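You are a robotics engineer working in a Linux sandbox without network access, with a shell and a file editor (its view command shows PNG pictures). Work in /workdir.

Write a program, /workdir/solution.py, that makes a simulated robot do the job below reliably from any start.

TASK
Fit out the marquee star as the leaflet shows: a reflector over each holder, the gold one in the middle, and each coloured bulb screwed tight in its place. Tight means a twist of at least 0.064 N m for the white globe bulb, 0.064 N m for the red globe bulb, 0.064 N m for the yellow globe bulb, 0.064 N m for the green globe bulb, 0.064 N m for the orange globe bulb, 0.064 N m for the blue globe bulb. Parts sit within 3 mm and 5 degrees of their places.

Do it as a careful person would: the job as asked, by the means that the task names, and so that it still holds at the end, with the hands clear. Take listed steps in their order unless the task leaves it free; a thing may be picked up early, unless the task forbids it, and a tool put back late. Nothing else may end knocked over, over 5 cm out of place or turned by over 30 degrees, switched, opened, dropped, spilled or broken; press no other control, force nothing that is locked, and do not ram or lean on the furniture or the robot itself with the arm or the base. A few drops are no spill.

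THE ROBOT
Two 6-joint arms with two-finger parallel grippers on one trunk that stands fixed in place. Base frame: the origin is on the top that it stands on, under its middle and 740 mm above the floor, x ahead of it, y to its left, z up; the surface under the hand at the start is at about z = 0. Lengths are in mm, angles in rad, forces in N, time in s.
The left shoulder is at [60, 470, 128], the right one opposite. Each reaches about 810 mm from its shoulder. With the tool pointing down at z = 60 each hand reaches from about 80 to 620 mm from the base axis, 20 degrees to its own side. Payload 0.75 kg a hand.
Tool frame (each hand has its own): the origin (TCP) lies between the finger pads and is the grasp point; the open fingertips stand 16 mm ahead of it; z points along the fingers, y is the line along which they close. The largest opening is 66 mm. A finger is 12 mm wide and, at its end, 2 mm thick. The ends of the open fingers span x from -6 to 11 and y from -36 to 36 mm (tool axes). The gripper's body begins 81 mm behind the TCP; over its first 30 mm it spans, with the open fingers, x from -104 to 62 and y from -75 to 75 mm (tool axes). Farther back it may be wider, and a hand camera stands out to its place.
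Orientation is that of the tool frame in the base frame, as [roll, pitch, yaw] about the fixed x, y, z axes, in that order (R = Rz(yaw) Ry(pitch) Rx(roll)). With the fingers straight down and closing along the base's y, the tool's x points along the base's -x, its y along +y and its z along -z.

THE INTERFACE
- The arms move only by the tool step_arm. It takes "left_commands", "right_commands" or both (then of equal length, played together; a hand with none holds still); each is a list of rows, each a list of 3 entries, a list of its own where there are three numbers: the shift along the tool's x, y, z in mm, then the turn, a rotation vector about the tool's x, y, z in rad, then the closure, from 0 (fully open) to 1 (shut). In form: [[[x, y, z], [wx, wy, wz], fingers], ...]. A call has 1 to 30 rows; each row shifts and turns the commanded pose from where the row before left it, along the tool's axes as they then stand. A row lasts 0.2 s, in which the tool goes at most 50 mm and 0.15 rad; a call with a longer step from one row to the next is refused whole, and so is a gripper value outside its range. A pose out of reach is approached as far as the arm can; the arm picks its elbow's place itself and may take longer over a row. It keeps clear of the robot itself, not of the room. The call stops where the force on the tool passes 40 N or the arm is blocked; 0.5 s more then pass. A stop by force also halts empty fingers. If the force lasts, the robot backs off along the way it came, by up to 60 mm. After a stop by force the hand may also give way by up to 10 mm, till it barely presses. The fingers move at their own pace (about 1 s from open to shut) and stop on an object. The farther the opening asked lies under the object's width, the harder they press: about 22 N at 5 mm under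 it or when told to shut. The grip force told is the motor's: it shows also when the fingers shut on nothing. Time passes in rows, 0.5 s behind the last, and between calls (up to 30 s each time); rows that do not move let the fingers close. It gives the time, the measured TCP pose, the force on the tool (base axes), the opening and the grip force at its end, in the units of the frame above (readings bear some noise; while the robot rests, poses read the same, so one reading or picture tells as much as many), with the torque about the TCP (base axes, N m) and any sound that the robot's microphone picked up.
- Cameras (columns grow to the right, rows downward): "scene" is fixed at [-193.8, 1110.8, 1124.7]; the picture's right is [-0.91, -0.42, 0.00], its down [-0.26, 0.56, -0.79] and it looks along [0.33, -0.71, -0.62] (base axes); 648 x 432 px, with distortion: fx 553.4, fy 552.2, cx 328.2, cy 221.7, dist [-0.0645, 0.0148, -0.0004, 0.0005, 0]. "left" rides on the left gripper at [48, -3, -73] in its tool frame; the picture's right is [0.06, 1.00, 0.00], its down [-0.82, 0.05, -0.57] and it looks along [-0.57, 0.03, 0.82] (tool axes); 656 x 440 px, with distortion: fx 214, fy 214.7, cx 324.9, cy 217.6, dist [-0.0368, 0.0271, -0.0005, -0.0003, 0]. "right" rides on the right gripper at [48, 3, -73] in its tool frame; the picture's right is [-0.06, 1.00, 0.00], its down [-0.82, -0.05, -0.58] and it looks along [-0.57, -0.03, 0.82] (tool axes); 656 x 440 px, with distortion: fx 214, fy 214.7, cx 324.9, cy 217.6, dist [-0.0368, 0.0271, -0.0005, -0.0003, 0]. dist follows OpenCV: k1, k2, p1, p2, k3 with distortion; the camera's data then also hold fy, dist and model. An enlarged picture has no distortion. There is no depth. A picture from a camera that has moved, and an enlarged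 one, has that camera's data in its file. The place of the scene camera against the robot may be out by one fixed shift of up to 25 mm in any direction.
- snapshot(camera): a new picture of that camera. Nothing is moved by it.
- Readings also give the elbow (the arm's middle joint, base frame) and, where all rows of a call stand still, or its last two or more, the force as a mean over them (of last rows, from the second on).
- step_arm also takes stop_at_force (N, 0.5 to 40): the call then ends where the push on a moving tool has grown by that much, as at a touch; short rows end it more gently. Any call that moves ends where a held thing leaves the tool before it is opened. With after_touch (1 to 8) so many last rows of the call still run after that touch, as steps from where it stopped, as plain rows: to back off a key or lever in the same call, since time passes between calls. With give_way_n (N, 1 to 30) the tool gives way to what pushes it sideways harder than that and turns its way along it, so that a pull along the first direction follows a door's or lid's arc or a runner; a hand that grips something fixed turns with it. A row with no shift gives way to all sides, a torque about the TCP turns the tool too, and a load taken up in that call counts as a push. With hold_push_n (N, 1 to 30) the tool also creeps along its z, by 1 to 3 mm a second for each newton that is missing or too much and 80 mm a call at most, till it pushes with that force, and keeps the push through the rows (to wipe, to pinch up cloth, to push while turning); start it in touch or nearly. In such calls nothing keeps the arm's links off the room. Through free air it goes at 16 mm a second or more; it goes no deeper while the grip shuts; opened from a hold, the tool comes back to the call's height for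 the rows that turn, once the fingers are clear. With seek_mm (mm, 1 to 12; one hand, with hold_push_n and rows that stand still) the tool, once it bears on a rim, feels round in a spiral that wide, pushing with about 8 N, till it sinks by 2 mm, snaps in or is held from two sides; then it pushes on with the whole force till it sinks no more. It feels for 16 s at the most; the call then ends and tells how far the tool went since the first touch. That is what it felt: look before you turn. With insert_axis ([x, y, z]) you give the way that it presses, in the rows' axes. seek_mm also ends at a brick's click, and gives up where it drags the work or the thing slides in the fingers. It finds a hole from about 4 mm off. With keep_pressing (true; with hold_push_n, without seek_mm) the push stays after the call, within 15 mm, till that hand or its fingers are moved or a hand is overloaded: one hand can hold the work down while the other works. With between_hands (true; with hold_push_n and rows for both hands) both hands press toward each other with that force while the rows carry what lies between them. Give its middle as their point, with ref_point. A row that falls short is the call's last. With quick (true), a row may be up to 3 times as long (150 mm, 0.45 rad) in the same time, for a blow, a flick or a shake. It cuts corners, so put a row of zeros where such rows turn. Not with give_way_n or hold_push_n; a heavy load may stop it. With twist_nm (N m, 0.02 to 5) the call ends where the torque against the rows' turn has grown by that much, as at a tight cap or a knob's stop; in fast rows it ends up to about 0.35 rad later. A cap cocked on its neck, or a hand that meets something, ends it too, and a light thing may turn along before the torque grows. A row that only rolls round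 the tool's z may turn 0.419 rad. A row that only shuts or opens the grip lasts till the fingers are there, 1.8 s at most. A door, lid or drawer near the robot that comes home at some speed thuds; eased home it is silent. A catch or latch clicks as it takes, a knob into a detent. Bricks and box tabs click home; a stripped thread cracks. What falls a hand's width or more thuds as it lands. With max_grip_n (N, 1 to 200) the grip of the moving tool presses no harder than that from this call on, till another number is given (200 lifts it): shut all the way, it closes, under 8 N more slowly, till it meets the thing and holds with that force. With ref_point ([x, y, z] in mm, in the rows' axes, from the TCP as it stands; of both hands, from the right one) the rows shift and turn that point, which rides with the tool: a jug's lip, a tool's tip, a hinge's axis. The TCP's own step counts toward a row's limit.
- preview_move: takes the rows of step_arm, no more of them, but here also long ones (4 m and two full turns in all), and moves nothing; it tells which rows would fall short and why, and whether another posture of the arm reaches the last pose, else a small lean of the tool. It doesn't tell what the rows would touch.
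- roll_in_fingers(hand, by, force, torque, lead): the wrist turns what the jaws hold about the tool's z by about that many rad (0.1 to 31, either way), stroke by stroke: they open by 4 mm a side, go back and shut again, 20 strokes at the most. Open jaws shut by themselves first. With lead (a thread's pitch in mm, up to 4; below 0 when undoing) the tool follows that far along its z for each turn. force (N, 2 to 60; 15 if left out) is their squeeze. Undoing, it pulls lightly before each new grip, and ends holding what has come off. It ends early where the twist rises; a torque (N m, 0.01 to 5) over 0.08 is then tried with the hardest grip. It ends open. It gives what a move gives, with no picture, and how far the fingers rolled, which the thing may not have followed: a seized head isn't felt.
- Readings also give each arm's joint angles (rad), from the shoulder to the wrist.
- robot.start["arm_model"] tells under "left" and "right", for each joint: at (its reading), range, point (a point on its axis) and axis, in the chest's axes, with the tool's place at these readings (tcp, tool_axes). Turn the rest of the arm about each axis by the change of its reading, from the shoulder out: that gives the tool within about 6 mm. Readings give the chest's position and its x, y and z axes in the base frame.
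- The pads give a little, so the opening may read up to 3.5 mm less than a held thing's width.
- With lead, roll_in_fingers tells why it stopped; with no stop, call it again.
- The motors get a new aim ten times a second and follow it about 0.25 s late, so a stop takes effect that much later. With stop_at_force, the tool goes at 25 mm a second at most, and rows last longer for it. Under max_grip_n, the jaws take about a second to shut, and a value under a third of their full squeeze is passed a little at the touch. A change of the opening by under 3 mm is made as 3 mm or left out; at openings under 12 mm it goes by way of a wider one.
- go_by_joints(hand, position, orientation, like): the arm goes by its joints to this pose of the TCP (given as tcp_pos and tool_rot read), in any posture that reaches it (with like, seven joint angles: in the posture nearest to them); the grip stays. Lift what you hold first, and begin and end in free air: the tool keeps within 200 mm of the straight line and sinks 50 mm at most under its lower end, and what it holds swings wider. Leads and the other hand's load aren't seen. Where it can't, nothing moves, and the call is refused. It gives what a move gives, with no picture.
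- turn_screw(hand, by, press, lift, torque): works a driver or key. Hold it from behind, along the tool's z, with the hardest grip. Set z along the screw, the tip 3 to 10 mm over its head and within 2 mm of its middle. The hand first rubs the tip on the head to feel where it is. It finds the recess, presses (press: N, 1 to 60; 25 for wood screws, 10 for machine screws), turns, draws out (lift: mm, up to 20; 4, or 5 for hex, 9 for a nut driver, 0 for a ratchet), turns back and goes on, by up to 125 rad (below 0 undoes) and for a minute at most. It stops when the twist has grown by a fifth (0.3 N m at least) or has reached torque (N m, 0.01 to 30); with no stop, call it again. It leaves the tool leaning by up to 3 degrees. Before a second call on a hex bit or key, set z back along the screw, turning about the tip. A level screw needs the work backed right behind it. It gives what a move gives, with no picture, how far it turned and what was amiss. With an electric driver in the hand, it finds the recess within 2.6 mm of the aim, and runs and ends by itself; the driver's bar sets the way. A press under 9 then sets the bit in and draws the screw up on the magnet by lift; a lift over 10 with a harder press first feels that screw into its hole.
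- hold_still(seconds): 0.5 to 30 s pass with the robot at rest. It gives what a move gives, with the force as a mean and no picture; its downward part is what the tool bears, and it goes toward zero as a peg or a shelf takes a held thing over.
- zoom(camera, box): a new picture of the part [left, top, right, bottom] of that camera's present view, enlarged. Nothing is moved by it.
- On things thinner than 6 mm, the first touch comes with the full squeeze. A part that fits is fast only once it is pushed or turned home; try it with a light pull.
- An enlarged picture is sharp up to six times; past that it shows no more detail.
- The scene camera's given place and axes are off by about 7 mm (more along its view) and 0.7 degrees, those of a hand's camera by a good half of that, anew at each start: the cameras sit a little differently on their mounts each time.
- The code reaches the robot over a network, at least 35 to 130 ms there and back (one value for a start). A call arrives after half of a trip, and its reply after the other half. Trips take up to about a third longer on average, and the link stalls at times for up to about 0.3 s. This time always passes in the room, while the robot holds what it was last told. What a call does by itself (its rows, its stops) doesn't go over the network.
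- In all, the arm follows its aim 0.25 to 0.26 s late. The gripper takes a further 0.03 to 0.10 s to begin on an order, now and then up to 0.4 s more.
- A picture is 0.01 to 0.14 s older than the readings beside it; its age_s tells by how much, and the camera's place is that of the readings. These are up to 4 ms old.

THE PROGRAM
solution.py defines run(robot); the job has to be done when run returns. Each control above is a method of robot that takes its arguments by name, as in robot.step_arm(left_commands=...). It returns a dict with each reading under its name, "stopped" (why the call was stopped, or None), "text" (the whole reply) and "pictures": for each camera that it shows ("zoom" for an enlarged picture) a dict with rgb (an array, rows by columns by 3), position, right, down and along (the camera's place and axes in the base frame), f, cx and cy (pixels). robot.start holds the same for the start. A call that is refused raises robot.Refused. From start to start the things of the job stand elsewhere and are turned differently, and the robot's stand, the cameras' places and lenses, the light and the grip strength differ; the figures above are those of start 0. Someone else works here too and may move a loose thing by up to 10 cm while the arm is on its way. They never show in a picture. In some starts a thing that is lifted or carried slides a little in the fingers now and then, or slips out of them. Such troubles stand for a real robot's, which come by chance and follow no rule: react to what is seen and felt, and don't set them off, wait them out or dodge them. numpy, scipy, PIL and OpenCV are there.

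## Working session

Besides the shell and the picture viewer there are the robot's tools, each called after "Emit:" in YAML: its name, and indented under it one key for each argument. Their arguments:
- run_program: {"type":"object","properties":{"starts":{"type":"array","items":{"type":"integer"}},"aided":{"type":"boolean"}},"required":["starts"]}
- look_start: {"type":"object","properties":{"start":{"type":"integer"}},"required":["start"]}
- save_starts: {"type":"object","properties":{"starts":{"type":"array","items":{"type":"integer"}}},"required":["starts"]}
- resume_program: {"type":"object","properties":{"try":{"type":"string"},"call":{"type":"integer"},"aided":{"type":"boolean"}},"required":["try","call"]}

Start 0 reads:
time: 0.0
left_tcp_pos: [337.1, 109.0, 230.8]
left_tool_rot: [3.131, -0.007, -3.141]
left_ft_force: [0.3, -0.3, -0.1]
left_torque: [-0.02, -0.01, 0.03]
left_grip_width: 66.0
left_grasp_force: 0.1
left_joint angles: [0.916, 0.358, 0.0, 1.07, 0.0, 1.728, 0.915]
left_elbow: [158.0, 342.0, 388.0]
right_tcp_pos: [280.3, -216.7, 318.5]
right_tool_rot: [-3.134, -0.005, -3.14]
right_ft_force: [0.0, -0.1, -0.1]
right_torque: [-0.04, -0.04, 0.01]
right_grip_width: 66.0
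right_grasp_force: 0.0
right_joint angles: [0.855, -0.03, 0.0, 1.3, -0.002, 1.88, 0.852]
right_elbow: [94.0, -431.9, 430.1]
chest position: [-0.1, 0.1, 127.8]
chest axes: [[1.0, 0.0004, 0.0], [-0.0004, 1.0, 0.0], [0.0, 0.0, 1.0]]
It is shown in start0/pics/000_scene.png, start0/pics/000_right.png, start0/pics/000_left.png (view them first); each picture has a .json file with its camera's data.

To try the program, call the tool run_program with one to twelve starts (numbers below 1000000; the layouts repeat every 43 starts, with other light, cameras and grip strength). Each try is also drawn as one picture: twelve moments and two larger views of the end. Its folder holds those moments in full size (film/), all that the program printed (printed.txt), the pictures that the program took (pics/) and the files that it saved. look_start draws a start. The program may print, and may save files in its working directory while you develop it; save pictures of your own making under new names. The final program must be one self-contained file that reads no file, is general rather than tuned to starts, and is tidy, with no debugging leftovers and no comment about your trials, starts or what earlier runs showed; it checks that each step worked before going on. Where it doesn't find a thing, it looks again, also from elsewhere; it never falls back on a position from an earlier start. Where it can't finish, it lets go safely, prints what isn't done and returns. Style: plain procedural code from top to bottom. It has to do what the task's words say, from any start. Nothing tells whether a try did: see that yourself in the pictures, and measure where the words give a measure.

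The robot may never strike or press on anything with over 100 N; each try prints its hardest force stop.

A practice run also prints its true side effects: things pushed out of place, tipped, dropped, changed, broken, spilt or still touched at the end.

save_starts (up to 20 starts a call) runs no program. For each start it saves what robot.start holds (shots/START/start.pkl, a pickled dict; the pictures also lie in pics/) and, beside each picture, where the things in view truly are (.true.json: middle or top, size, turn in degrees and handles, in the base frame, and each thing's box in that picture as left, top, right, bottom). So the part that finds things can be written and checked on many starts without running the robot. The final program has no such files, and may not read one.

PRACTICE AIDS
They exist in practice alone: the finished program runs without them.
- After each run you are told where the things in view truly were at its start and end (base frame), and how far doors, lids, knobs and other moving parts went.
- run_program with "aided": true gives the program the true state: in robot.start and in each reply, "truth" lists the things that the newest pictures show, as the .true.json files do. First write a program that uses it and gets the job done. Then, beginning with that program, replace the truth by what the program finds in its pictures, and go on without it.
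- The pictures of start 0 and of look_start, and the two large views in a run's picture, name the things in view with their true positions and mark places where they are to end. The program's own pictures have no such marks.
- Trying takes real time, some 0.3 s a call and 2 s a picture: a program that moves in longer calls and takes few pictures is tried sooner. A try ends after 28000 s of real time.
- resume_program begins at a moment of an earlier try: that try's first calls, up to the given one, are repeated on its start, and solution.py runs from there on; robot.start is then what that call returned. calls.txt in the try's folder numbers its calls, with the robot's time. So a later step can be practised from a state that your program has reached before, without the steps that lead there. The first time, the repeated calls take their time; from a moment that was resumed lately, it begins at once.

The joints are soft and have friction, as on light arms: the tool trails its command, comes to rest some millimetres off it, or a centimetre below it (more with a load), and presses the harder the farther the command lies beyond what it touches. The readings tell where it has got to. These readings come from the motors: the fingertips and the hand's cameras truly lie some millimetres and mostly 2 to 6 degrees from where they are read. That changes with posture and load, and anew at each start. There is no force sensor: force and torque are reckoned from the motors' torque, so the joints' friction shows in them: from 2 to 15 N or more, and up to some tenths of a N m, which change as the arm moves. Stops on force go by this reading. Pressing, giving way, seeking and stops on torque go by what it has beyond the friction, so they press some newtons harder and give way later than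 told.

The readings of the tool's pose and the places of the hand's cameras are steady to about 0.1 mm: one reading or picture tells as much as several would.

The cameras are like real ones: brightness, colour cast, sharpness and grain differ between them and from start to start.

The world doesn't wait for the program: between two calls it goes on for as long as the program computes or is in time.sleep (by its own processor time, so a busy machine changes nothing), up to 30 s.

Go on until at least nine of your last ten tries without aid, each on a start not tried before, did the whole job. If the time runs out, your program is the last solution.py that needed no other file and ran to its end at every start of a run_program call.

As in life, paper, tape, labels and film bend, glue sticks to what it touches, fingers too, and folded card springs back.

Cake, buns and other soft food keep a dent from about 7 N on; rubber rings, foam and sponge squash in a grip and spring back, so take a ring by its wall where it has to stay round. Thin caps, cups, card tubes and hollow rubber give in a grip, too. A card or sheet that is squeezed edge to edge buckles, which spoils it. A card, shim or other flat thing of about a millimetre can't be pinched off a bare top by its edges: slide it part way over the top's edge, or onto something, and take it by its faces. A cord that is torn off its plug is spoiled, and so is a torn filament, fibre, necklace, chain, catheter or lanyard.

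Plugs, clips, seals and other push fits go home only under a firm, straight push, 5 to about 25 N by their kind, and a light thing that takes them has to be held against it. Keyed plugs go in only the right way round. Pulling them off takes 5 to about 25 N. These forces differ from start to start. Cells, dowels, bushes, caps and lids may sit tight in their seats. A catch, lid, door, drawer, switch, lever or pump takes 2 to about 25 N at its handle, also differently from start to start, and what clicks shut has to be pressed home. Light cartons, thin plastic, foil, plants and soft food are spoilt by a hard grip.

```bash
cd /workdir; ls -laR . | head -50; cat start0/pics/*.json; nproc; free -g; python3 -c "import cv2, scipy, numpy; print(cv2.__version__, scipy.__version__, numpy.__version__)"
```

```text
.:
total 16
drwxr-xr-x  4 agent agent 4096 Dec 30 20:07 .
drwxr-xr-x 22 root  root  4096 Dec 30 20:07 ..
drwxr-xr-x  2 agent agent 4096 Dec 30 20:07 pics
drwxr-xr-x  3 agent agent 4096 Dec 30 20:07 start0

./pics:
total 8
drwxr-xr-x 2 agent agent 4096 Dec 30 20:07 .
drwxr-xr-x 4 agent agent 4096 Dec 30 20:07 ..

./start0:
total 12
drwxr-xr-x 3 agent agent 4096 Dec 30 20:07 .
drwxr-xr-x 4 agent agent 4096 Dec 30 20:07 ..
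drwxr-xr-x 2 agent agent 4096 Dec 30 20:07 pics

./start0/pics:
total 1252
drwxr-xr-x 2 agent agent   4096 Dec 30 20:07 .
drwxr-xr-x 3 agent agent   4096 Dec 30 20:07 ..
-rw-r--r-- 1 agent agent    274 Jan  1  1970 000_left.json
-rw-r--r-- 1 agent agent 377660 Jan  1  1970 000_left.png
-rw-r--r-- 1 agent agent    278 Jan  1  1970 000_right.json
-rw-r--r-- 1 agent agent 448188 Jan  1  1970 000_right.png
-rw-r--r-- 1 agent agent    278 Jan  1  1970 000_scene.json
-rw-r--r-- 1 agent agent 427999 Jan  1  1970 000_scene.png
{"position": [289.6, 105.8, 305.3], "right": [-0.0582, 0.9983, 0.0108], "down": [0.8212, 0.0417, 0.5692], "along": [0.5677, 0.042, -0.8222], "f": 214.0, "cx": 324.9, "cy": 217.6, "fy": 214.7, "dist": [-0.0368, 0.0271, -0.0005, -0.0003, 0], "model": "radial", "age_s": 0.045}{"position": [231.8, -212.8, 390.9], "right": [0.0584, 0.9982, -0.0089], "down": [0.8197, -0.0428, 0.5712], "along": [0.5698, -0.0406, -0.8208], "f": 214.0, "cx": 324.9, "cy": 217.6, "fy": 214.7, "dist": [-0.0368, 0.0271, -0.0005, -0.0003, 0], "model": "radial", "age_s": 0.047}{"position": [-193.8, 1110.8, 1124.7], "right": [-0.9091, -0.4165, 0.0], "down": [-0.2576, 0.5624, -0.7857], "along": [0.3272, -0.7143, -0.6186], "f": 553.4, "cx": 328.2, "cy": 221.7, "fy": 552.2, "dist": [-0.0645, 0.0148, -0.0004, 0.0005, 0], "model": "radial", "age_s": 0.043}2
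               total        used        free      shared  buff/cache   available
Mem:               3           0           3           0           0           3
Swap:              0           0           0
4.12.0 1.16.1 2.3.5
```

View /workdir/start0/pics/000_scene.png

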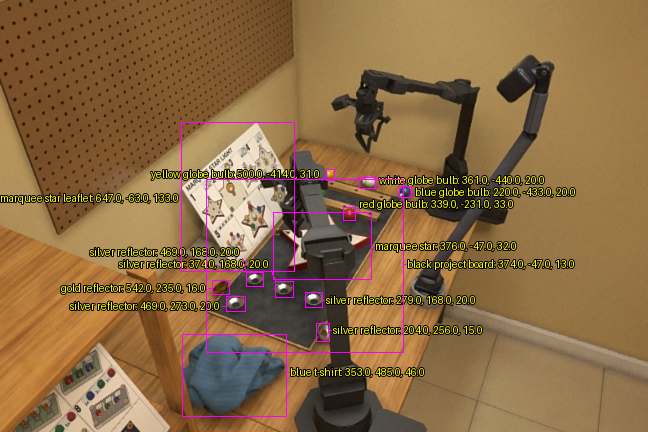

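View /workdir/start0/pics/000_right.png

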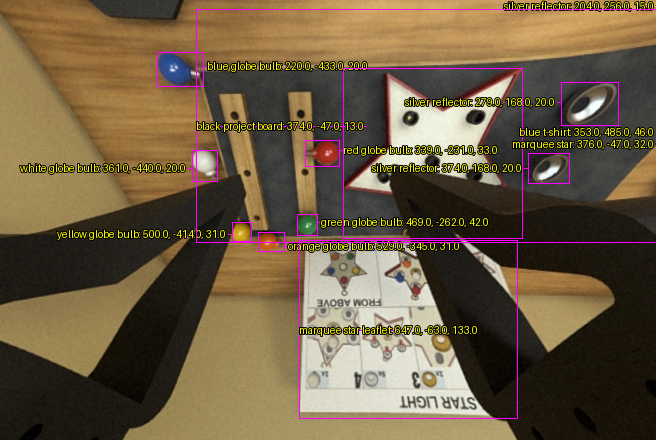

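View /workdir/start0/pics/000_left.png

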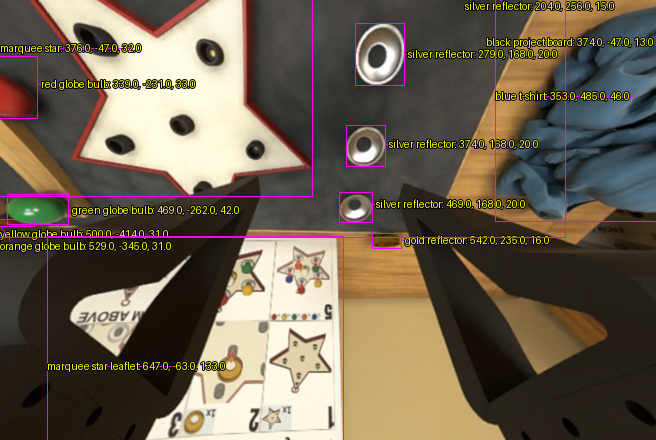

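Emit:
save_starts:
  starts: [0,1,2,3,4,5,6,7,8,9,10,11,12,13,14,15,16,17,18,19]

```text
shots/0: start.pkl, pics/000_scene.true.json, pics/000_right.true.json, pics/000_left.true.json
shots/1: start.pkl, pics/000_scene.true.json, pics/000_right.true.json, pics/000_left.true.json
shots/2: start.pkl, pics/000_scene.true.json, pics/000_right.true.json, pics/000_left.true.json
shots/3: start.pkl, pics/000_scene.true.json, pics/000_right.true.json, pics/000_left.true.json
shots/4: start.pkl, pics/000_scene.true.json, pics/000_right.true.json, pics/000_left.true.json
shots/5: start.pkl, pics/000_scene.true.json, pics/000_right.true.json, pics/000_left.true.json
shots/6: start.pkl, pics/000_scene.true.json, pics/000_right.true.json, pics/000_left.true.json
shots/7: start.pkl, pics/000_scene.true.json, pics/000_right.true.json, pics/000_left.true.json
shots/8: start.pkl, pics/000_scene.true.json, pics/000_right.true.json, pics/000_left.true.json
shots/9: start.pkl, pics/000_scene.true.json, pics/000_right.true.json, pics/000_left.true.json
shots/10: start.pkl, pics/000_scene.true.json, pics/000_right.true.json, pics/000_left.true.json
shots/11: start.pkl, pics/000_scene.true.json, pics/000_right.true.json, pics/000_left.true.json
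shots/12: start.pkl, pics/000_scene.true.json, pics/000_right.true.json, pics/000_left.true.json
shots/13: start.pkl, pics/000_scene.true.json, pics/000_right.true.json, pics/000_left.true.json
shots/14: start.pkl, pics/000_scene.true.json, pics/000_right.true.json, pics/000_left.true.json
shots/15: start.pkl, pics/000_scene.true.json, pics/000_right.true.json, pics/000_left.true.json
shots/16: start.pkl, pics/000_scene.true.json, pics/000_right.true.json, pics/000_left.true.json
shots/17: start.pkl, pics/000_scene.true.json, pics/000_right.true.json, pics/000_left.true.json
shots/18: start.pkl, pics/000_scene.true.json, pics/000_right.true.json, pics/000_left.true.json
shots/19: start.pkl, pics/000_scene.true.json, pics/000_right.true.json, pics/000_left.true.json
```

Emit:
look_start:
  start: 1

```text
time: 0.0
left_tcp_pos: [351.1, 51.7, 230.0]
left_tool_rot: [3.131, -0.007, 3.14]
left_ft_force: [0.1, -1.3, 0.9]
left_torque: [0.03, 0.03, -0.01]
left_grip_width: 66.0
left_grasp_force: 0.1
left_joint angles: [0.963, 0.649, 0.0, 0.585, 0.0, 1.922, 0.96]
left_elbow: [191.1, 282.2, 331.1]
right_tcp_pos: [339.4, -244.9, 232.7]
right_tool_rot: [-3.136, -0.009, -3.141]
right_ft_force: [0.8, 0.5, -0.2]
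right_torque: [-0.01, -0.01, 0.02]
right_grip_width: 66.0
right_grasp_force: 0.0
right_joint angles: [0.677, 0.005, 0.0, 1.55, 0.002, 1.597, 0.675]
right_elbow: [107.0, -432.1, 428.1]
chest position: [-0.1, -0.2, 127.9]
chest axes: [[1.0, 0.0, 0.0], [0.0, 1.0, 0.0], [0.0, 0.0, 1.0]]
pictures: runs/002_start1/pics/000_scene.png, runs/002_start1/pics/000_right.png, runs/002_start1/pics/000_left.png
```

```bash
cd /workdir; ls -R shots/0 runs; cat shots/0/pics/000_scene.true.json; echo; python3 -c "
import pickle
d=pickle.load(open('shots/0/start.pkl','rb'))
for k,v in d.items():
    if k=='pictures':
        for c,p in v.items(): print(c,{a:(b if a!='rgb' else b.shape) for a,b in p.items()})
    else: print(k,repr(v))
"
```

```text
runs:
002_start1

runs/002_start1:
pics

runs/002_start1/pics:
000_left.json
000_left.png
000_right.json
000_right.png
000_scene.json
000_scene.png

shots/0:
pics
start.pkl

shots/0/pics:
000_left.json
000_left.png
000_left.true.json
000_right.json
000_right.png
000_right.true.json
000_scene.json
000_scene.png
000_scene.true.json
{"time_s": 0.0, "things": [{"name": "gold reflector", "centre": [542.0, 235.0, 16.0], "size": [50.0, 50.0, 17.0], "yaw": 14.0, "tilt": 34, "foot_top_z": [-8.0, 40.0], "box": [212, 280, 229, 294]}, {"name": "silver reflector", "centre": [469.0, 273.0, 20.0], "size": [50.0, 50.0, 17.0], "yaw": -90.0, "tilt": 0, "foot_top_z": [11.0, 28.0], "box": [226, 296, 245, 311]}, {"name": "silver reflector", "centre": [279.0, 168.0, 20.0], "size": [50.0, 50.0, 17.0], "yaw": -90.0, "tilt": 0, "foot_top_z": [11.0, 28.0], "box": [305, 292, 322, 307]}, {"name": "silver reflector", "centre": [374.0, 168.0, 20.0], "size": [50.0, 50.0, 17.0], "yaw": -90.0, "tilt": 0, "foot_top_z": [11.0, 28.0], "box": [275, 281, 293, 297]}, {"name": "silver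 reflector", "centre": [469.0, 168.0, 20.0], "size": [50.0, 50.0, 17.0], "yaw": -90.0, "tilt": 0, "foot_top_z": [11.0, 28.0], "box": [246, 272, 263, 286]}, {"name": "silver reflector", "centre": [204.0, 256.0, 15.0], "size": [50.0, 50.0, 17.0], "yaw": -70.0, "tilt": 29, "foot_top_z": [-8.0, 39.0], "box": [316, 323, 329, 341]}, {"name": "white globe bulb", "centre": [361.0, -440.0, 20.0], "size": [39.0, 39.0, 55.0], "yaw": 12.0, "tilt": 90, "foot_top_z": [0.0, 39.0], "box": [359, 177, 375, 188]}, {"name": "red globe bulb", "centre": [339.0, -231.0, 33.0], "size": [39.0, 39.0, 55.0], "yaw": 86.0, "tilt": 100, "foot_top_z": [9.0, 57.0], "box": [343, 207, 355, 220]}, {"name": "yellow globe bulb", "centre": [500.0, -414.0, 31.0], "size": [39.0, 39.0, 55.0], "yaw": -106.0, "tilt": 90, "foot_top_z": [11.0, 50.0], "box": [326, 169, 334, 180]}, {"name": "green globe bulb", "centre": [469.0, -262.0, 42.0], "size": [39.0, 39.0, 55.0], "yaw": -90.0, "tilt": 0, "foot_top_z": [14.0, 69.0]}, {"name": "orange globe bulb", "centre": [529.0, -345.0, 31.0], "size": [39.0, 39.0, 55.0], "yaw": 88.0, "tilt": 90, "foot_top_z": [11.0, 50.0]}, {"name": "blue globe bulb", "centre": [220.0, -433.0, 20.0], "size": [39.0, 39.0, 55.0], "yaw": 79.0, "tilt": 90, "foot_top_z": [0.0, 39.0], "box": [399, 186, 411, 197]}, {"name": "marquee star", "centre": [376.0, -47.0, 32.0], "size": [291.0, 296.0, 41.0], "yaw": -90.0, "tilt": 0, "foot_top_z": [11.0, 52.0], "box": [273, 212, 371, 279]}, {"name": "black project board", "centre": [374.0, -47.0, 13.0], "size": [740.0, 320.0, 26.0], "yaw": -90.0, "tilt": 0, "foot_top_z": [0.0, 26.0], "box": [206, 179, 403, 352]}, {"name": "marquee star leaflet", "centre": [647.0, -63.0, 133.0], "size": [420.0, 193.0, 265.0], "yaw": -89.0, "tilt": 0, "foot_top_z": [0.0, 265.0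], "box": [181, 122, 294, 271]}, {"name": "blue t-shirt", "centre": [353.0, 485.0, 46.0], "corners": [[251.0, 390.0, 15.0], [447.0, 404.0, 5.0], [470.0, 530.0, 9.0], [267.0, 572.0, 68.0]], "top_z": 141.0, "own_corners": [[310.0, 386.0, 2.0], [328.0, 418.0, 1.0], [392.0, 388.0, 30.0], [378.0, 389.0, 4.0]], "lies_open": 0.12, "neck": [374.0, 543.0, 79.0], "box": [182, 334, 286, 416]}]}
stopped None
text 'time: 0.0\nleft_tcp_pos: [337.1, 109.0, 230.8]\nleft_tool_rot: [3.131, -0.007, -3.141]\nleft_ft_force: [0.3, -0.3, -0.1]\nleft_torque: [-0.02, -0.01, 0.03]\nleft_grip_width: 66.0\nleft_grasp_force: 0.1\nleft_joint angles: [0.916, 0.358, 0.0, 1.07, 0.0, 1.728, 0.915]\nleft_elbow: [158.0, 342.0, 388.0]\nright_tcp_pos: [280.3, -216.7, 318.5]\nright_tool_rot: [-3.134, -0.005, -3.14]\nright_ft_force: [0.0, -0.1, -0.1]\nright_torque: [-0.04, -0.04, 0.01]\nright_grip_width: 66.0\nright_grasp_force: 0.0\nright_joint angles: [0.855, -0.03, 0.0, 1.3, -0.002, 1.88, 0.852]\nright_elbow: [94.0, -431.9, 430.1]\nchest position: [-0.1, 0.1, 127.8]\nchest axes: [[1.0, 0.0004, 0.0], [-0.0004, 1.0, 0.0], [0.0, 0.0, 1.0]]'
time 0.0
left_tcp_pos [337.1, 109.0, 230.8]
left_tool_rot [3.131, -0.007, -3.141]
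left_ft_force [0.3, -0.3, -0.1]
left_torque [-0.02, -0.01, 0.03]
left_grip_width 66.0
left_grasp_force 0.1
left_joint angles [0.916, 0.358, 0.0, 1.07, 0.0, 1.728, 0.915]
left_elbow [158.0, 342.0, 388.0]
right_tcp_pos [280.3, -216.7, 318.5]
right_tool_rot [-3.134, -0.005, -3.14]
right_ft_force [0.0, -0.1, -0.1]
right_torque [-0.04, -0.04, 0.01]
right_grip_width 66.0
right_grasp_force 0.0
right_joint angles [0.855, -0.03, 0.0, 1.3, -0.002, 1.88, 0.852]
right_elbow [94.0, -431.9, 430.1]
chest position [-0.1, 0.1, 127.8]
chest axes [[1.0, 0.0004, 0.0], [-0.0004, 1.0, 0.0], [0.0, 0.0, 1.0]]
scene {'position': array([-193.8, 1110.8, 1124.7]), 'right': array([-0.9091, -0.4165,  0.    ]), 'down': array([-0.2576,  0.5624, -0.7857]), 'along': array([ 0.3272, -0.7143, -0.6186]), 'f': 553.4, 'cx': 328.2, 'cy': 221.7, 'fy': 552.2, 'dist': array([-0.0645,  0.0148, -0.0004,  0.0005,  0.    ]), 'model': 'radial', 'age_s': 0.043, 'rgb': (432, 648, 3)}
right {'position': array([ 231.8, -212.8,  390.9]), 'right': array([ 0.0584,  0.9982, -0.0089]), 'down': array([ 0.8197, -0.0428,  0.5712]), 'along': array([ 0.5698, -0.0406, -0.8208]), 'f': 214.0, 'cx': 324.9, 'cy': 217.6, 'fy': 214.7, 'dist': array([-0.0368,  0.0271, -0.0005, -0.0003,  0.    ]), 'model': 'radial', 'age_s': 0.047, 'rgb': (440, 656, 3)}
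left {'position': array([289.6, 105.8, 305.3]), 'right': array([-0.0582,  0.9983,  0.0108]), 'down': array([0.8212, 0.0417, 0.5692]), 'along': array([ 0.5677,  0.042 , -0.8222]), 'f': 214.0, 'cx': 324.9, 'cy': 217.6, 'fy': 214.7, 'dist': array([-0.0368,  0.0271, -0.0005, -0.0003,  0.    ]), 'model': 'radial', 'age_s': 0.045, 'rgb': (440, 656, 3)}
arm_model {'left': {'at': [0.91612, 0.35832, 0.0, 1.07006, 0.0, 1.72718, 0.91403], 'range': [[-3.05433, 3.05433], [-1.81514, 1.22173], [0.0, 0.0], [0.03491, 3.10669], [-3.05433, 3.05433], [-1.8326, 2.19911], [-3.05433, 3.05433]], 'point': [[60.0, 470.0, -48.0], [60.0, 470.0, 0.0], [60.0, 470.0, 0.0], [158.0, 342.3, 260.1], [278.6, 185.3, 288.5], [338.9, 106.7, 302.7], [338.0, 107.9, 197.9]], 'axis': [[0.0, 0.0, -1.0], [0.7932, 0.6089, 0.0], [0.0, 0.0, 0.0], [0.7932, 0.6089, 0.0], [-0.6027, 0.7852, -0.1419], [0.7932, 0.6089, -0.0001], [0.0086, -0.0111, 0.9999]], 'slides': [False, False, False, False, False, False, False], 'tcp': [337.2, 108.9, 102.9], 'tool_axes': [[-1.0, 0.0012, 0.0078], [0.0013, 0.9999, 0.0111], [-0.0078, 0.0111, -0.9999]]}, 'right': {'at': [0.85539, -0.02897, 0.0, 1.30044, -0.00087, 1.87972, 0.85207], 'range': [[-3.05433, 3.05433], [-1.81514, 1.22173], [0.0, 0.0], [0.03491, 3.10669], [-3.05433, 3.05433], [-1.8326, 2.19911], [-3.05433, 3.05433]], 'point': [[60.0, -470.0, -48.0], [60.0, -470.0, 0.0], [60.0, -470.0, 0.0], [93.4, -431.6, 301.6], [218.7, -287.3, 360.6], [281.4, -215.2, 390.1], [280.8, -216.0, 285.4]], 'axis': [[0.0, 0.0, 1.0], [-0.7549, 0.6559, 0.0], [0.0, 0.0, 0.0], [-0.7549, 0.6559, 0.0], [0.6267, 0.7213, 0.2949], [-0.7547, 0.6561, -0.0009], [-0.0057, -0.0079, -1.0]], 'slides': [False, False, False, False, False, False, False], 'tcp': [280.3, -216.8, 190.4], 'tool_axes': [[-1.0, -0.0022, 0.0049],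 [-0.0023, 1.0, -0.0079], [-0.0049, -0.0079, -1.0]]}}
```

Emit:
save_starts:
  starts: [20,21,22,23,24,25,26,27,28,29]

```text
shots/20: start.pkl, pics/000_scene.true.json, pics/000_right.true.json, pics/000_left.true.json
shots/21: start.pkl, pics/000_scene.true.json, pics/000_right.true.json, pics/000_left.true.json
shots/22: start.pkl, pics/000_scene.true.json, pics/000_right.true.json, pics/000_left.true.json
shots/23: start.pkl, pics/000_scene.true.json, pics/000_right.true.json, pics/000_left.true.json
shots/24: start.pkl, pics/000_scene.true.json, pics/000_right.true.json, pics/000_left.true.json
shots/25: start.pkl, pics/000_scene.true.json, pics/000_right.true.json, pics/000_left.true.json
shots/26: start.pkl, pics/000_scene.true.json, pics/000_right.true.json, pics/000_left.true.json
shots/27: start.pkl, pics/000_scene.true.json, pics/000_right.true.json, pics/000_left.true.json
shots/28: start.pkl, pics/000_scene.true.json, pics/000_right.true.json, pics/000_left.true.json
shots/29: start.pkl, pics/000_scene.true.json, pics/000_right.true.json, pics/000_left.true.json
```

```bash
cd /workdir; cat > tr.py <<'E'
import json,sys,glob
def things(s):
    out=[]
    for c in ['scene','right','left']:
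        for t in json.load(open(f'shots/{s}/pics/000_{c}.true.json'))['things']:
            if not any(o['name']==t['name'] and o.get('centre')==t.get('centre') for o in out): out.append(t)
    return out
if __name__=='__main__':
  for s in map(int,sys.argv[1:]):
    print('---',s)
    for t in things(s):
        print('  ',t['name'],t.get('centre'),t.get('size'),t.get('yaw'),t.get('tilt'),t.get('foot_top_z'),{k:v for k,v in t.items() if k not in('name','centre','size','yaw','tilt','foot_top_z','box','corners','own_corners')} or '')
E
python3 tr.py 1 2 3 4 5 6 7 8
python3 -c "
from PIL import Image
for g in range(3):
  W=Image.new('RGB',(648*3,432*3))
  for i in range(9):
    W.paste(Image.open(f'shots/{g*9+i}/pics/000_scene.png'),(648*(i%3),432*(i//3)))
  W.save(f'pics/scenes{g}.png')
"
```

```text
--- 1
   gold reflector [374.0, 273.0, 20.0] [50.0, 50.0, 17.0] -90.0 0 [11.0, 28.0] 
   silver reflector [469.0, 273.0, 20.0] [50.0, 50.0, 17.0] -90.0 0 [11.0, 28.0] 
   silver reflector [307.0, 157.0, 20.0] [50.0, 50.0, 17.0] -177.0 0 [11.0, 28.0] 
   silver reflector [374.0, 168.0, 20.0] [50.0, 50.0, 17.0] -90.0 0 [11.0, 28.0] 
   silver reflector [469.0, 168.0, 20.0] [50.0, 50.0, 17.0] -90.0 0 [11.0, 28.0] 
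   silver reflector [279.0, 273.0, 20.0] [50.0, 50.0, 17.0] -90.0 0 [11.0, 28.0] 
   white globe bulb [245.0, -454.0, 20.0] [39.0, 39.0, 55.0] -23.0 90 [0.0, 39.0] 
   red globe bulb [374.0, -262.0, 42.0] [39.0, 39.0, 55.0] -90.0 0 [14.0, 69.0] 
   yellow globe bulb [489.0, -481.0, 17.0] [39.0, 39.0, 55.0] 65.0 64 [-19.0, 52.0] 
   green globe bulb [445.0, -215.0, 31.0] [39.0, 39.0, 55.0] 90.0 90 [4.0, 57.0] 
   orange globe bulb [279.0, -262.0, 42.0] [39.0, 39.0, 55.0] -90.0 0 [14.0, 69.0] 
   blue globe bulb [401.0, -462.0, 20.0] [39.0, 39.0, 55.0] -38.0 90 [0.0, 39.0] 
   marquee star [376.0, -47.0, 32.0] [291.0, 296.0, 41.0] -90.0 0 [11.0, 52.0] 
   black project board [374.0, -47.0, 13.0] [740.0, 320.0, 26.0] -90.0 0 [0.0, 26.0] 
   marquee star leaflet [644.0, -47.0, 133.0] [420.0, 193.0, 265.0] -90.0 0 [0.0, 265.0] 
--- 2
   gold reflector [374.0, 273.0, 20.0] [50.0, 50.0, 17.0] -90.0 0 [11.0, 28.0] 
   silver reflector [469.0, 273.0, 20.0] [50.0, 50.0, 17.0] -90.0 0 [11.0, 28.0] 
   silver reflector [279.0, 168.0, 20.0] [50.0, 50.0, 17.0] -90.0 0 [11.0, 28.0] 
   silver reflector [374.0, 168.0, 20.0] [50.0, 50.0, 17.0] -90.0 0 [11.0, 28.0] 
   silver reflector [469.0, 168.0, 20.0] [50.0, 50.0, 17.0] -90.0 0 [11.0, 28.0] 
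   silver reflector [204.0, 250.0, 15.0] [50.0, 50.0, 17.0] 142.0 29 [-9.0, 40.0] 
   white globe bulb [378.0, -310.0, 31.0] [39.0, 39.0, 55.0] 61.0 90 [4.0, 57.0] 
   red globe bulb [374.0, -262.0, 42.0] [39.0, 39.0, 55.0] -90.0 0 [14.0, 69.0] 
   yellow globe bulb [525.0, -354.0, 30.0] [39.0, 39.0, 55.0] -30.0 90 [7.0, 53.0] 
   green globe bulb [469.0, -262.0, 42.0] [39.0, 39.0, 55.0] -90.0 0 [14.0, 69.0] 
   orange globe bulb [279.0, -262.0, 42.0] [39.0, 39.0, 55.0] -90.0 0 [14.0, 69.0] 
   blue globe bulb [308.0, -453.0, 20.0] [39.0, 39.0, 55.0] 179.0 90 [0.0, 39.0] 
   marquee star [376.0, -47.0, 32.0] [291.0, 296.0, 41.0] -90.0 0 [11.0, 52.0] 
   black project board [374.0, -47.0, 13.0] [740.0, 320.0, 26.0] -90.0 0 [0.0, 26.0] 
   marquee star leaflet [649.0, -18.0, 133.0] [420.0, 193.0, 265.0] -89.0 0 [0.0, 265.0] 
   blue t-shirt [353.0, 484.0, 46.0] None None None None {'top_z': 141.0, 'lies_open': 0.12, 'neck': [374.0, 543.0, 79.0]}
--- 3
   gold reflector [374.0, 273.0, 20.0] [50.0, 50.0, 17.0] -90.0 0 [11.0, 28.0] 
   silver reflector [543.0, 288.0, 16.0] [50.0, 50.0, 17.0] 15.0 32 [-8.0, 39.0] 
   silver reflector [279.0, 168.0, 20.0] [50.0, 50.0, 17.0] -90.0 0 [11.0, 28.0] 
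   silver reflector [374.0, 168.0, 20.0] [50.0, 50.0, 17.0] -90.0 0 [11.0, 28.0] 
   silver reflector [469.0, 168.0, 20.0] [50.0, 50.0, 17.0] -90.0 0 [11.0, 28.0] 
   silver reflector [279.0, 273.0, 20.0] [50.0, 50.0, 17.0] -90.0 0 [11.0, 28.0] 
   white globe bulb [357.0, -323.0, 31.0] [39.0, 39.0, 55.0] 132.0 90 [6.0, 56.0] 
   red globe bulb [374.0, -262.0, 42.0] [39.0, 39.0, 55.0] -90.0 0 [14.0, 69.0] 
   yellow globe bulb [496.0, -565.0, 16.0] [39.0, 39.0, 55.0] -146.0 64 [-20.0, 53.0] 
   green globe bulb [469.0, -262.0, 42.0] [39.0, 39.0, 55.0] -90.0 0 [14.0, 69.0] 
   orange globe bulb [279.0, -262.0, 42.0] [39.0, 39.0, 55.0] -90.0 0 [14.0, 69.0] 
   blue globe bulb [396.0, -447.0, 20.0] [39.0, 39.0, 55.0] -79.0 90 [0.0, 39.0] 
   marquee star [376.0, -47.0, 32.0] [291.0, 296.0, 41.0] -90.0 0 [11.0, 52.0] 
   black project board [374.0, -47.0, 13.0] [740.0, 320.0, 26.0] -90.0 0 [0.0, 26.0] 
   marquee star leaflet [644.0, -47.0, 133.0] [420.0, 193.0, 265.0] -90.0 0 [0.0, 265.0] 
   blue t-shirt [353.0, 485.0, 46.0] None None None None {'top_z': 141.0, 'lies_open': 0.12, 'neck': [374.0, 543.0, 79.0]}
--- 4
   gold reflector [374.0, 273.0, 20.0] [50.0, 50.0, 17.0] -90.0 0 [11.0, 28.0] 
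   silver reflector [469.0, 273.0, 20.0] [50.0, 50.0, 17.0] -90.0 0 [11.0, 28.0] 
   silver reflector [211.0, 329.0, 15.0] [50.0, 50.0, 17.0] 72.0 25 [-8.0, 37.0] 
   silver reflector [374.0, 168.0, 20.0] [50.0, 50.0, 17.0] -90.0 0 [11.0, 28.0] 
   silver reflector [469.0, 168.0, 20.0] [50.0, 50.0, 17.0] -90.0 0 [11.0, 28.0] 
   silver reflector [279.0, 273.0, 20.0] [50.0, 50.0, 17.0] -90.0 0 [11.0, 28.0] 
   white globe bulb [315.0, -489.0, 16.0] [39.0, 39.0, 55.0] -70.0 64 [-16.0, 49.0] 
   red globe bulb [359.0, -218.0, 28.0] [39.0, 39.0, 55.0] 139.0 64 [-8.0, 63.0] 
   yellow globe bulb [521.0, -388.0, 30.0] [39.0, 39.0, 55.0] 136.0 90 [8.0, 52.0] 
   green globe bulb [511.0, -262.0, 33.0] [39.0, 39.0, 55.0] -34.0 99 [9.0, 57.0] 
   orange globe bulb [279.0, -262.0, 42.0] [39.0, 39.0, 55.0] -90.0 0 [14.0, 69.0] 
   blue globe bulb [271.0, -535.0, 17.0] [39.0, 39.0, 55.0] 109.0 64 [-17.0, 50.0] 
   marquee star [376.0, -47.0, 32.0] [291.0, 296.0, 41.0] -90.0 0 [11.0, 52.0] 
   black project board [374.0, -47.0, 13.0] [740.0, 320.0, 26.0] -90.0 0 [0.0, 26.0] 
   marquee star leaflet [647.0, -35.0, 133.0] [420.0, 193.0, 265.0] -90.0 0 [0.0, 265.0] 
   blue t-shirt [353.0, 485.0, 46.0] None None None None {'top_z': 141.0, 'lies_open': 0.12, 'neck': [374.0, 543.0, 79.0]}
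--- 5
   gold reflector [374.0, 273.0, 20.0] [50.0, 50.0, 17.0] -90.0 0 [11.0, 28.0] 
   silver reflector [540.0, 308.0, 17.0] [50.0, 50.0, 17.0] -84.0 43 [-8.0, 43.0] 
   silver reflector [216.0, 268.0, 20.0] [50.0, 50.0, 17.0] -1.0 0 [11.0, 28.0] 
   silver reflector [374.0, 168.0, 20.0] [50.0, 50.0, 17.0] -90.0 0 [11.0, 28.0] 
   silver reflector [469.0, 168.0, 20.0] [50.0, 50.0, 17.0] -90.0 0 [11.0, 28.0] 
   silver reflector [279.0, 273.0, 20.0] [50.0, 50.0, 17.0] -90.0 0 [11.0, 28.0] 
   white globe bulb [438.0, -442.0, 20.0] [39.0, 39.0, 55.0] 126.0 90 [0.0, 39.0] 
   red globe bulb [360.0, -201.0, 35.0] [39.0, 39.0, 55.0] 102.0 129 [2.0, 68.0] 
   yellow globe bulb [512.0, -300.0, 31.0] [39.0, 39.0, 55.0] -179.0 90 [4.0, 57.0] 
   green globe bulb [469.0, -262.0, 42.0] [39.0, 39.0, 55.0] -90.0 0 [14.0, 69.0] 
   orange globe bulb [279.0, -262.0, 42.0] [39.0, 39.0, 55.0] -90.0 0 [14.0, 69.0] 
   blue globe bulb [277.0, -464.0, 20.0] [39.0, 39.0, 55.0] -111.0 90 [0.0, 39.0] 
   marquee star [376.0, -47.0, 32.0] [291.0, 296.0, 41.0] -90.0 0 [11.0, 52.0] 
   black project board [374.0, -47.0, 13.0] [740.0, 320.0, 26.0] -90.0 0 [0.0, 26.0] 
   marquee star leaflet [644.0, -47.0, 133.0] [420.0, 193.0, 265.0] -90.0 0 [0.0, 265.0] 
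   blue t-shirt [353.0, 485.0, 46.0] None None None None {'top_z': 141.0, 'lies_open': 0.12, 'neck': [374.0, 543.0, 79.0]}
--- 6
   gold reflector [324.0, 273.0, 20.0] [50.0, 50.0, 17.0] -90.0 0 [11.0, 28.0] 
   silver reflector [419.0, 273.0, 20.0] [50.0, 50.0, 17.0] -90.0 0 [11.0, 28.0] 
   silver reflector [229.0, 168.0, 20.0] [50.0, 50.0, 17.0] -90.0 0 [11.0, 28.0] 
   silver reflector [324.0, 168.0, 20.0] [50.0, 50.0, 17.0] -90.0 0 [11.0, 28.0] 
   silver reflector [419.0, 168.0, 20.0] [50.0, 50.0, 17.0] -90.0 0 [11.0, 28.0] 
   silver reflector [155.0, 303.0, 15.0] [50.0, 50.0, 17.0] 40.0 30 [-10.0, 40.0] 
   white globe bulb [255.0, -451.0, 19.0] [39.0, 39.0, 55.0] 20.0 90 [-8.0, 46.0] 
   red globe bulb [324.0, -262.0, 42.0] [39.0, 39.0, 55.0] -90.0 0 [14.0, 69.0] 
   yellow globe bulb [456.0, -401.0, 30.0] [39.0, 39.0, 55.0] 116.0 90 [8.0, 53.0] 
   green globe bulb [482.0, -155.0, 31.0] [39.0, 39.0, 55.0] -132.0 101 [6.0, 56.0] 
   orange globe bulb [235.0, -190.0, 35.0] [39.0, 39.0, 55.0] -8.0 129 [0.0, 70.0] 
   blue globe bulb [207.0, -461.0, 20.0] [39.0, 39.0, 55.0] 140.0 90 [-6.0, 46.0] 
   marquee star [326.0, -47.0, 32.0] [291.0, 296.0, 41.0] -90.0 0 [11.0, 52.0] 
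   black project board [324.0, -47.0, 13.0] [740.0, 320.0, 26.0] -90.0 0 [0.0, 26.0] 
   marquee star leaflet [594.0, -47.0, 133.0] [420.0, 193.0, 265.0] -90.0 0 [0.0, 265.0] 
   blue t-shirt [302.0, 485.0, 46.0] None None None None {'top_z': 141.0, 'lies_open': 0.12, 'neck': [324.0, 543.0, 79.0]}
--- 7
   gold reflector [539.0, 325.0, 15.0] [50.0, 50.0, 17.0] -177.0 26 [-8.0, 37.0] 
   silver reflector [469.0, 273.0, 20.0] [50.0, 50.0, 17.0] -90.0 0 [11.0, 28.0] 
   silver reflector [204.0, 256.0, 15.0] [50.0, 50.0, 17.0] 173.0 29 [-6.0, 36.0] 
   silver reflector [347.0, 156.0, 20.0] [50.0, 50.0, 17.0] 176.0 0 [11.0, 28.0] 
   silver reflector [469.0, 168.0, 20.0] [50.0, 50.0, 17.0] -90.0 0 [11.0, 28.0] 
   silver reflector [279.0, 273.0, 20.0] [50.0, 50.0, 17.0] -90.0 0 [11.0, 28.0] 
   white globe bulb [374.0, -367.0, 42.0] [39.0, 39.0, 55.0] -90.0 0 [14.0, 69.0] 
   red globe bulb [374.0, -262.0, 42.0] [39.0, 39.0, 55.0] -90.0 0 [14.0, 69.0] 
   green globe bulb [469.0, -262.0, 42.0] [39.0, 39.0, 55.0] -90.0 0 [14.0, 69.0] 
   orange globe bulb [279.0, -262.0, 42.0] [39.0, 39.0, 55.0] -90.0 0 [14.0, 69.0] 
   blue globe bulb [324.0, -453.0, 20.0] [39.0, 39.0, 55.0] -75.0 90 [0.0, 39.0] 
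   marquee star [376.0, -47.0, 32.0] [291.0, 296.0, 41.0] -90.0 0 [11.0, 52.0] 
   black project board [374.0, -47.0, 13.0] [740.0, 320.0, 26.0] -90.0 0 [0.0, 26.0] 
   marquee star leaflet [644.0, -47.0, 133.0] [420.0, 193.0, 265.0] -90.0 0 [0.0, 265.0] 
   blue t-shirt [353.0, 485.0, 46.0] None None None None {'top_z': 141.0, 'lies_open': 0.12, 'neck': [374.0, 543.0, 79.0]}
--- 8
   gold reflector [374.0, 273.0, 20.0] [50.0, 50.0, 17.0] -90.0 0 [11.0, 28.0] 
   silver reflector [469.0, 273.0, 20.0] [50.0, 50.0, 17.0] -90.0 0 [11.0, 28.0] 
   silver reflector [279.0, 168.0, 20.0] [50.0, 50.0, 17.0] -90.0 0 [11.0, 28.0] 
   silver reflector [355.0, 146.0, 20.0] [50.0, 50.0, 17.0] 1.0 0 [11.0, 28.0] 
   silver reflector [469.0, 168.0, 20.0] [50.0, 50.0, 17.0] -90.0 0 [11.0, 28.0] 
   silver reflector [279.0, 273.0, 20.0] [50.0, 50.0, 17.0] -90.0 0 [11.0, 28.0] 
   white globe bulb [407.0, -445.0, 20.0] [39.0, 39.0, 55.0] -149.0 90 [0.0, 39.0] 
   red globe bulb [374.0, -262.0, 42.0] [39.0, 39.0, 55.0] -90.0 0 [14.0, 69.0] 
   yellow globe bulb [500.0, -413.0, 28.0] [39.0, 39.0, 55.0] -110.0 64 [-3.0, 58.0] 
   green globe bulb [469.0, -262.0, 42.0] [39.0, 39.0, 55.0] -90.0 0 [14.0, 69.0] 
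   orange globe bulb [279.0, -262.0, 42.0] [39.0, 39.0, 55.0] -90.0 0 [14.0, 69.0] 
   blue globe bulb [306.0, -452.0, 20.0] [39.0, 39.0, 55.0] 90.0 90 [0.0, 39.0] 
   marquee star [376.0, -47.0, 32.0] [291.0, 296.0, 41.0] -90.0 0 [11.0, 52.0] 
   black project board [374.0, -47.0, 13.0] [740.0, 320.0, 26.0] -90.0 0 [0.0, 26.0] 
   marquee star leaflet [644.0, -47.0, 133.0] [420.0, 193.0, 265.0] -90.0 0 [0.0, 265.0] 
   blue t-shirt [353.0, 485.0, 46.0] None None None None {'top_z': 141.0, 'lies_open': 0.12, 'neck': [374.0, 543.0, 79.0]}
```

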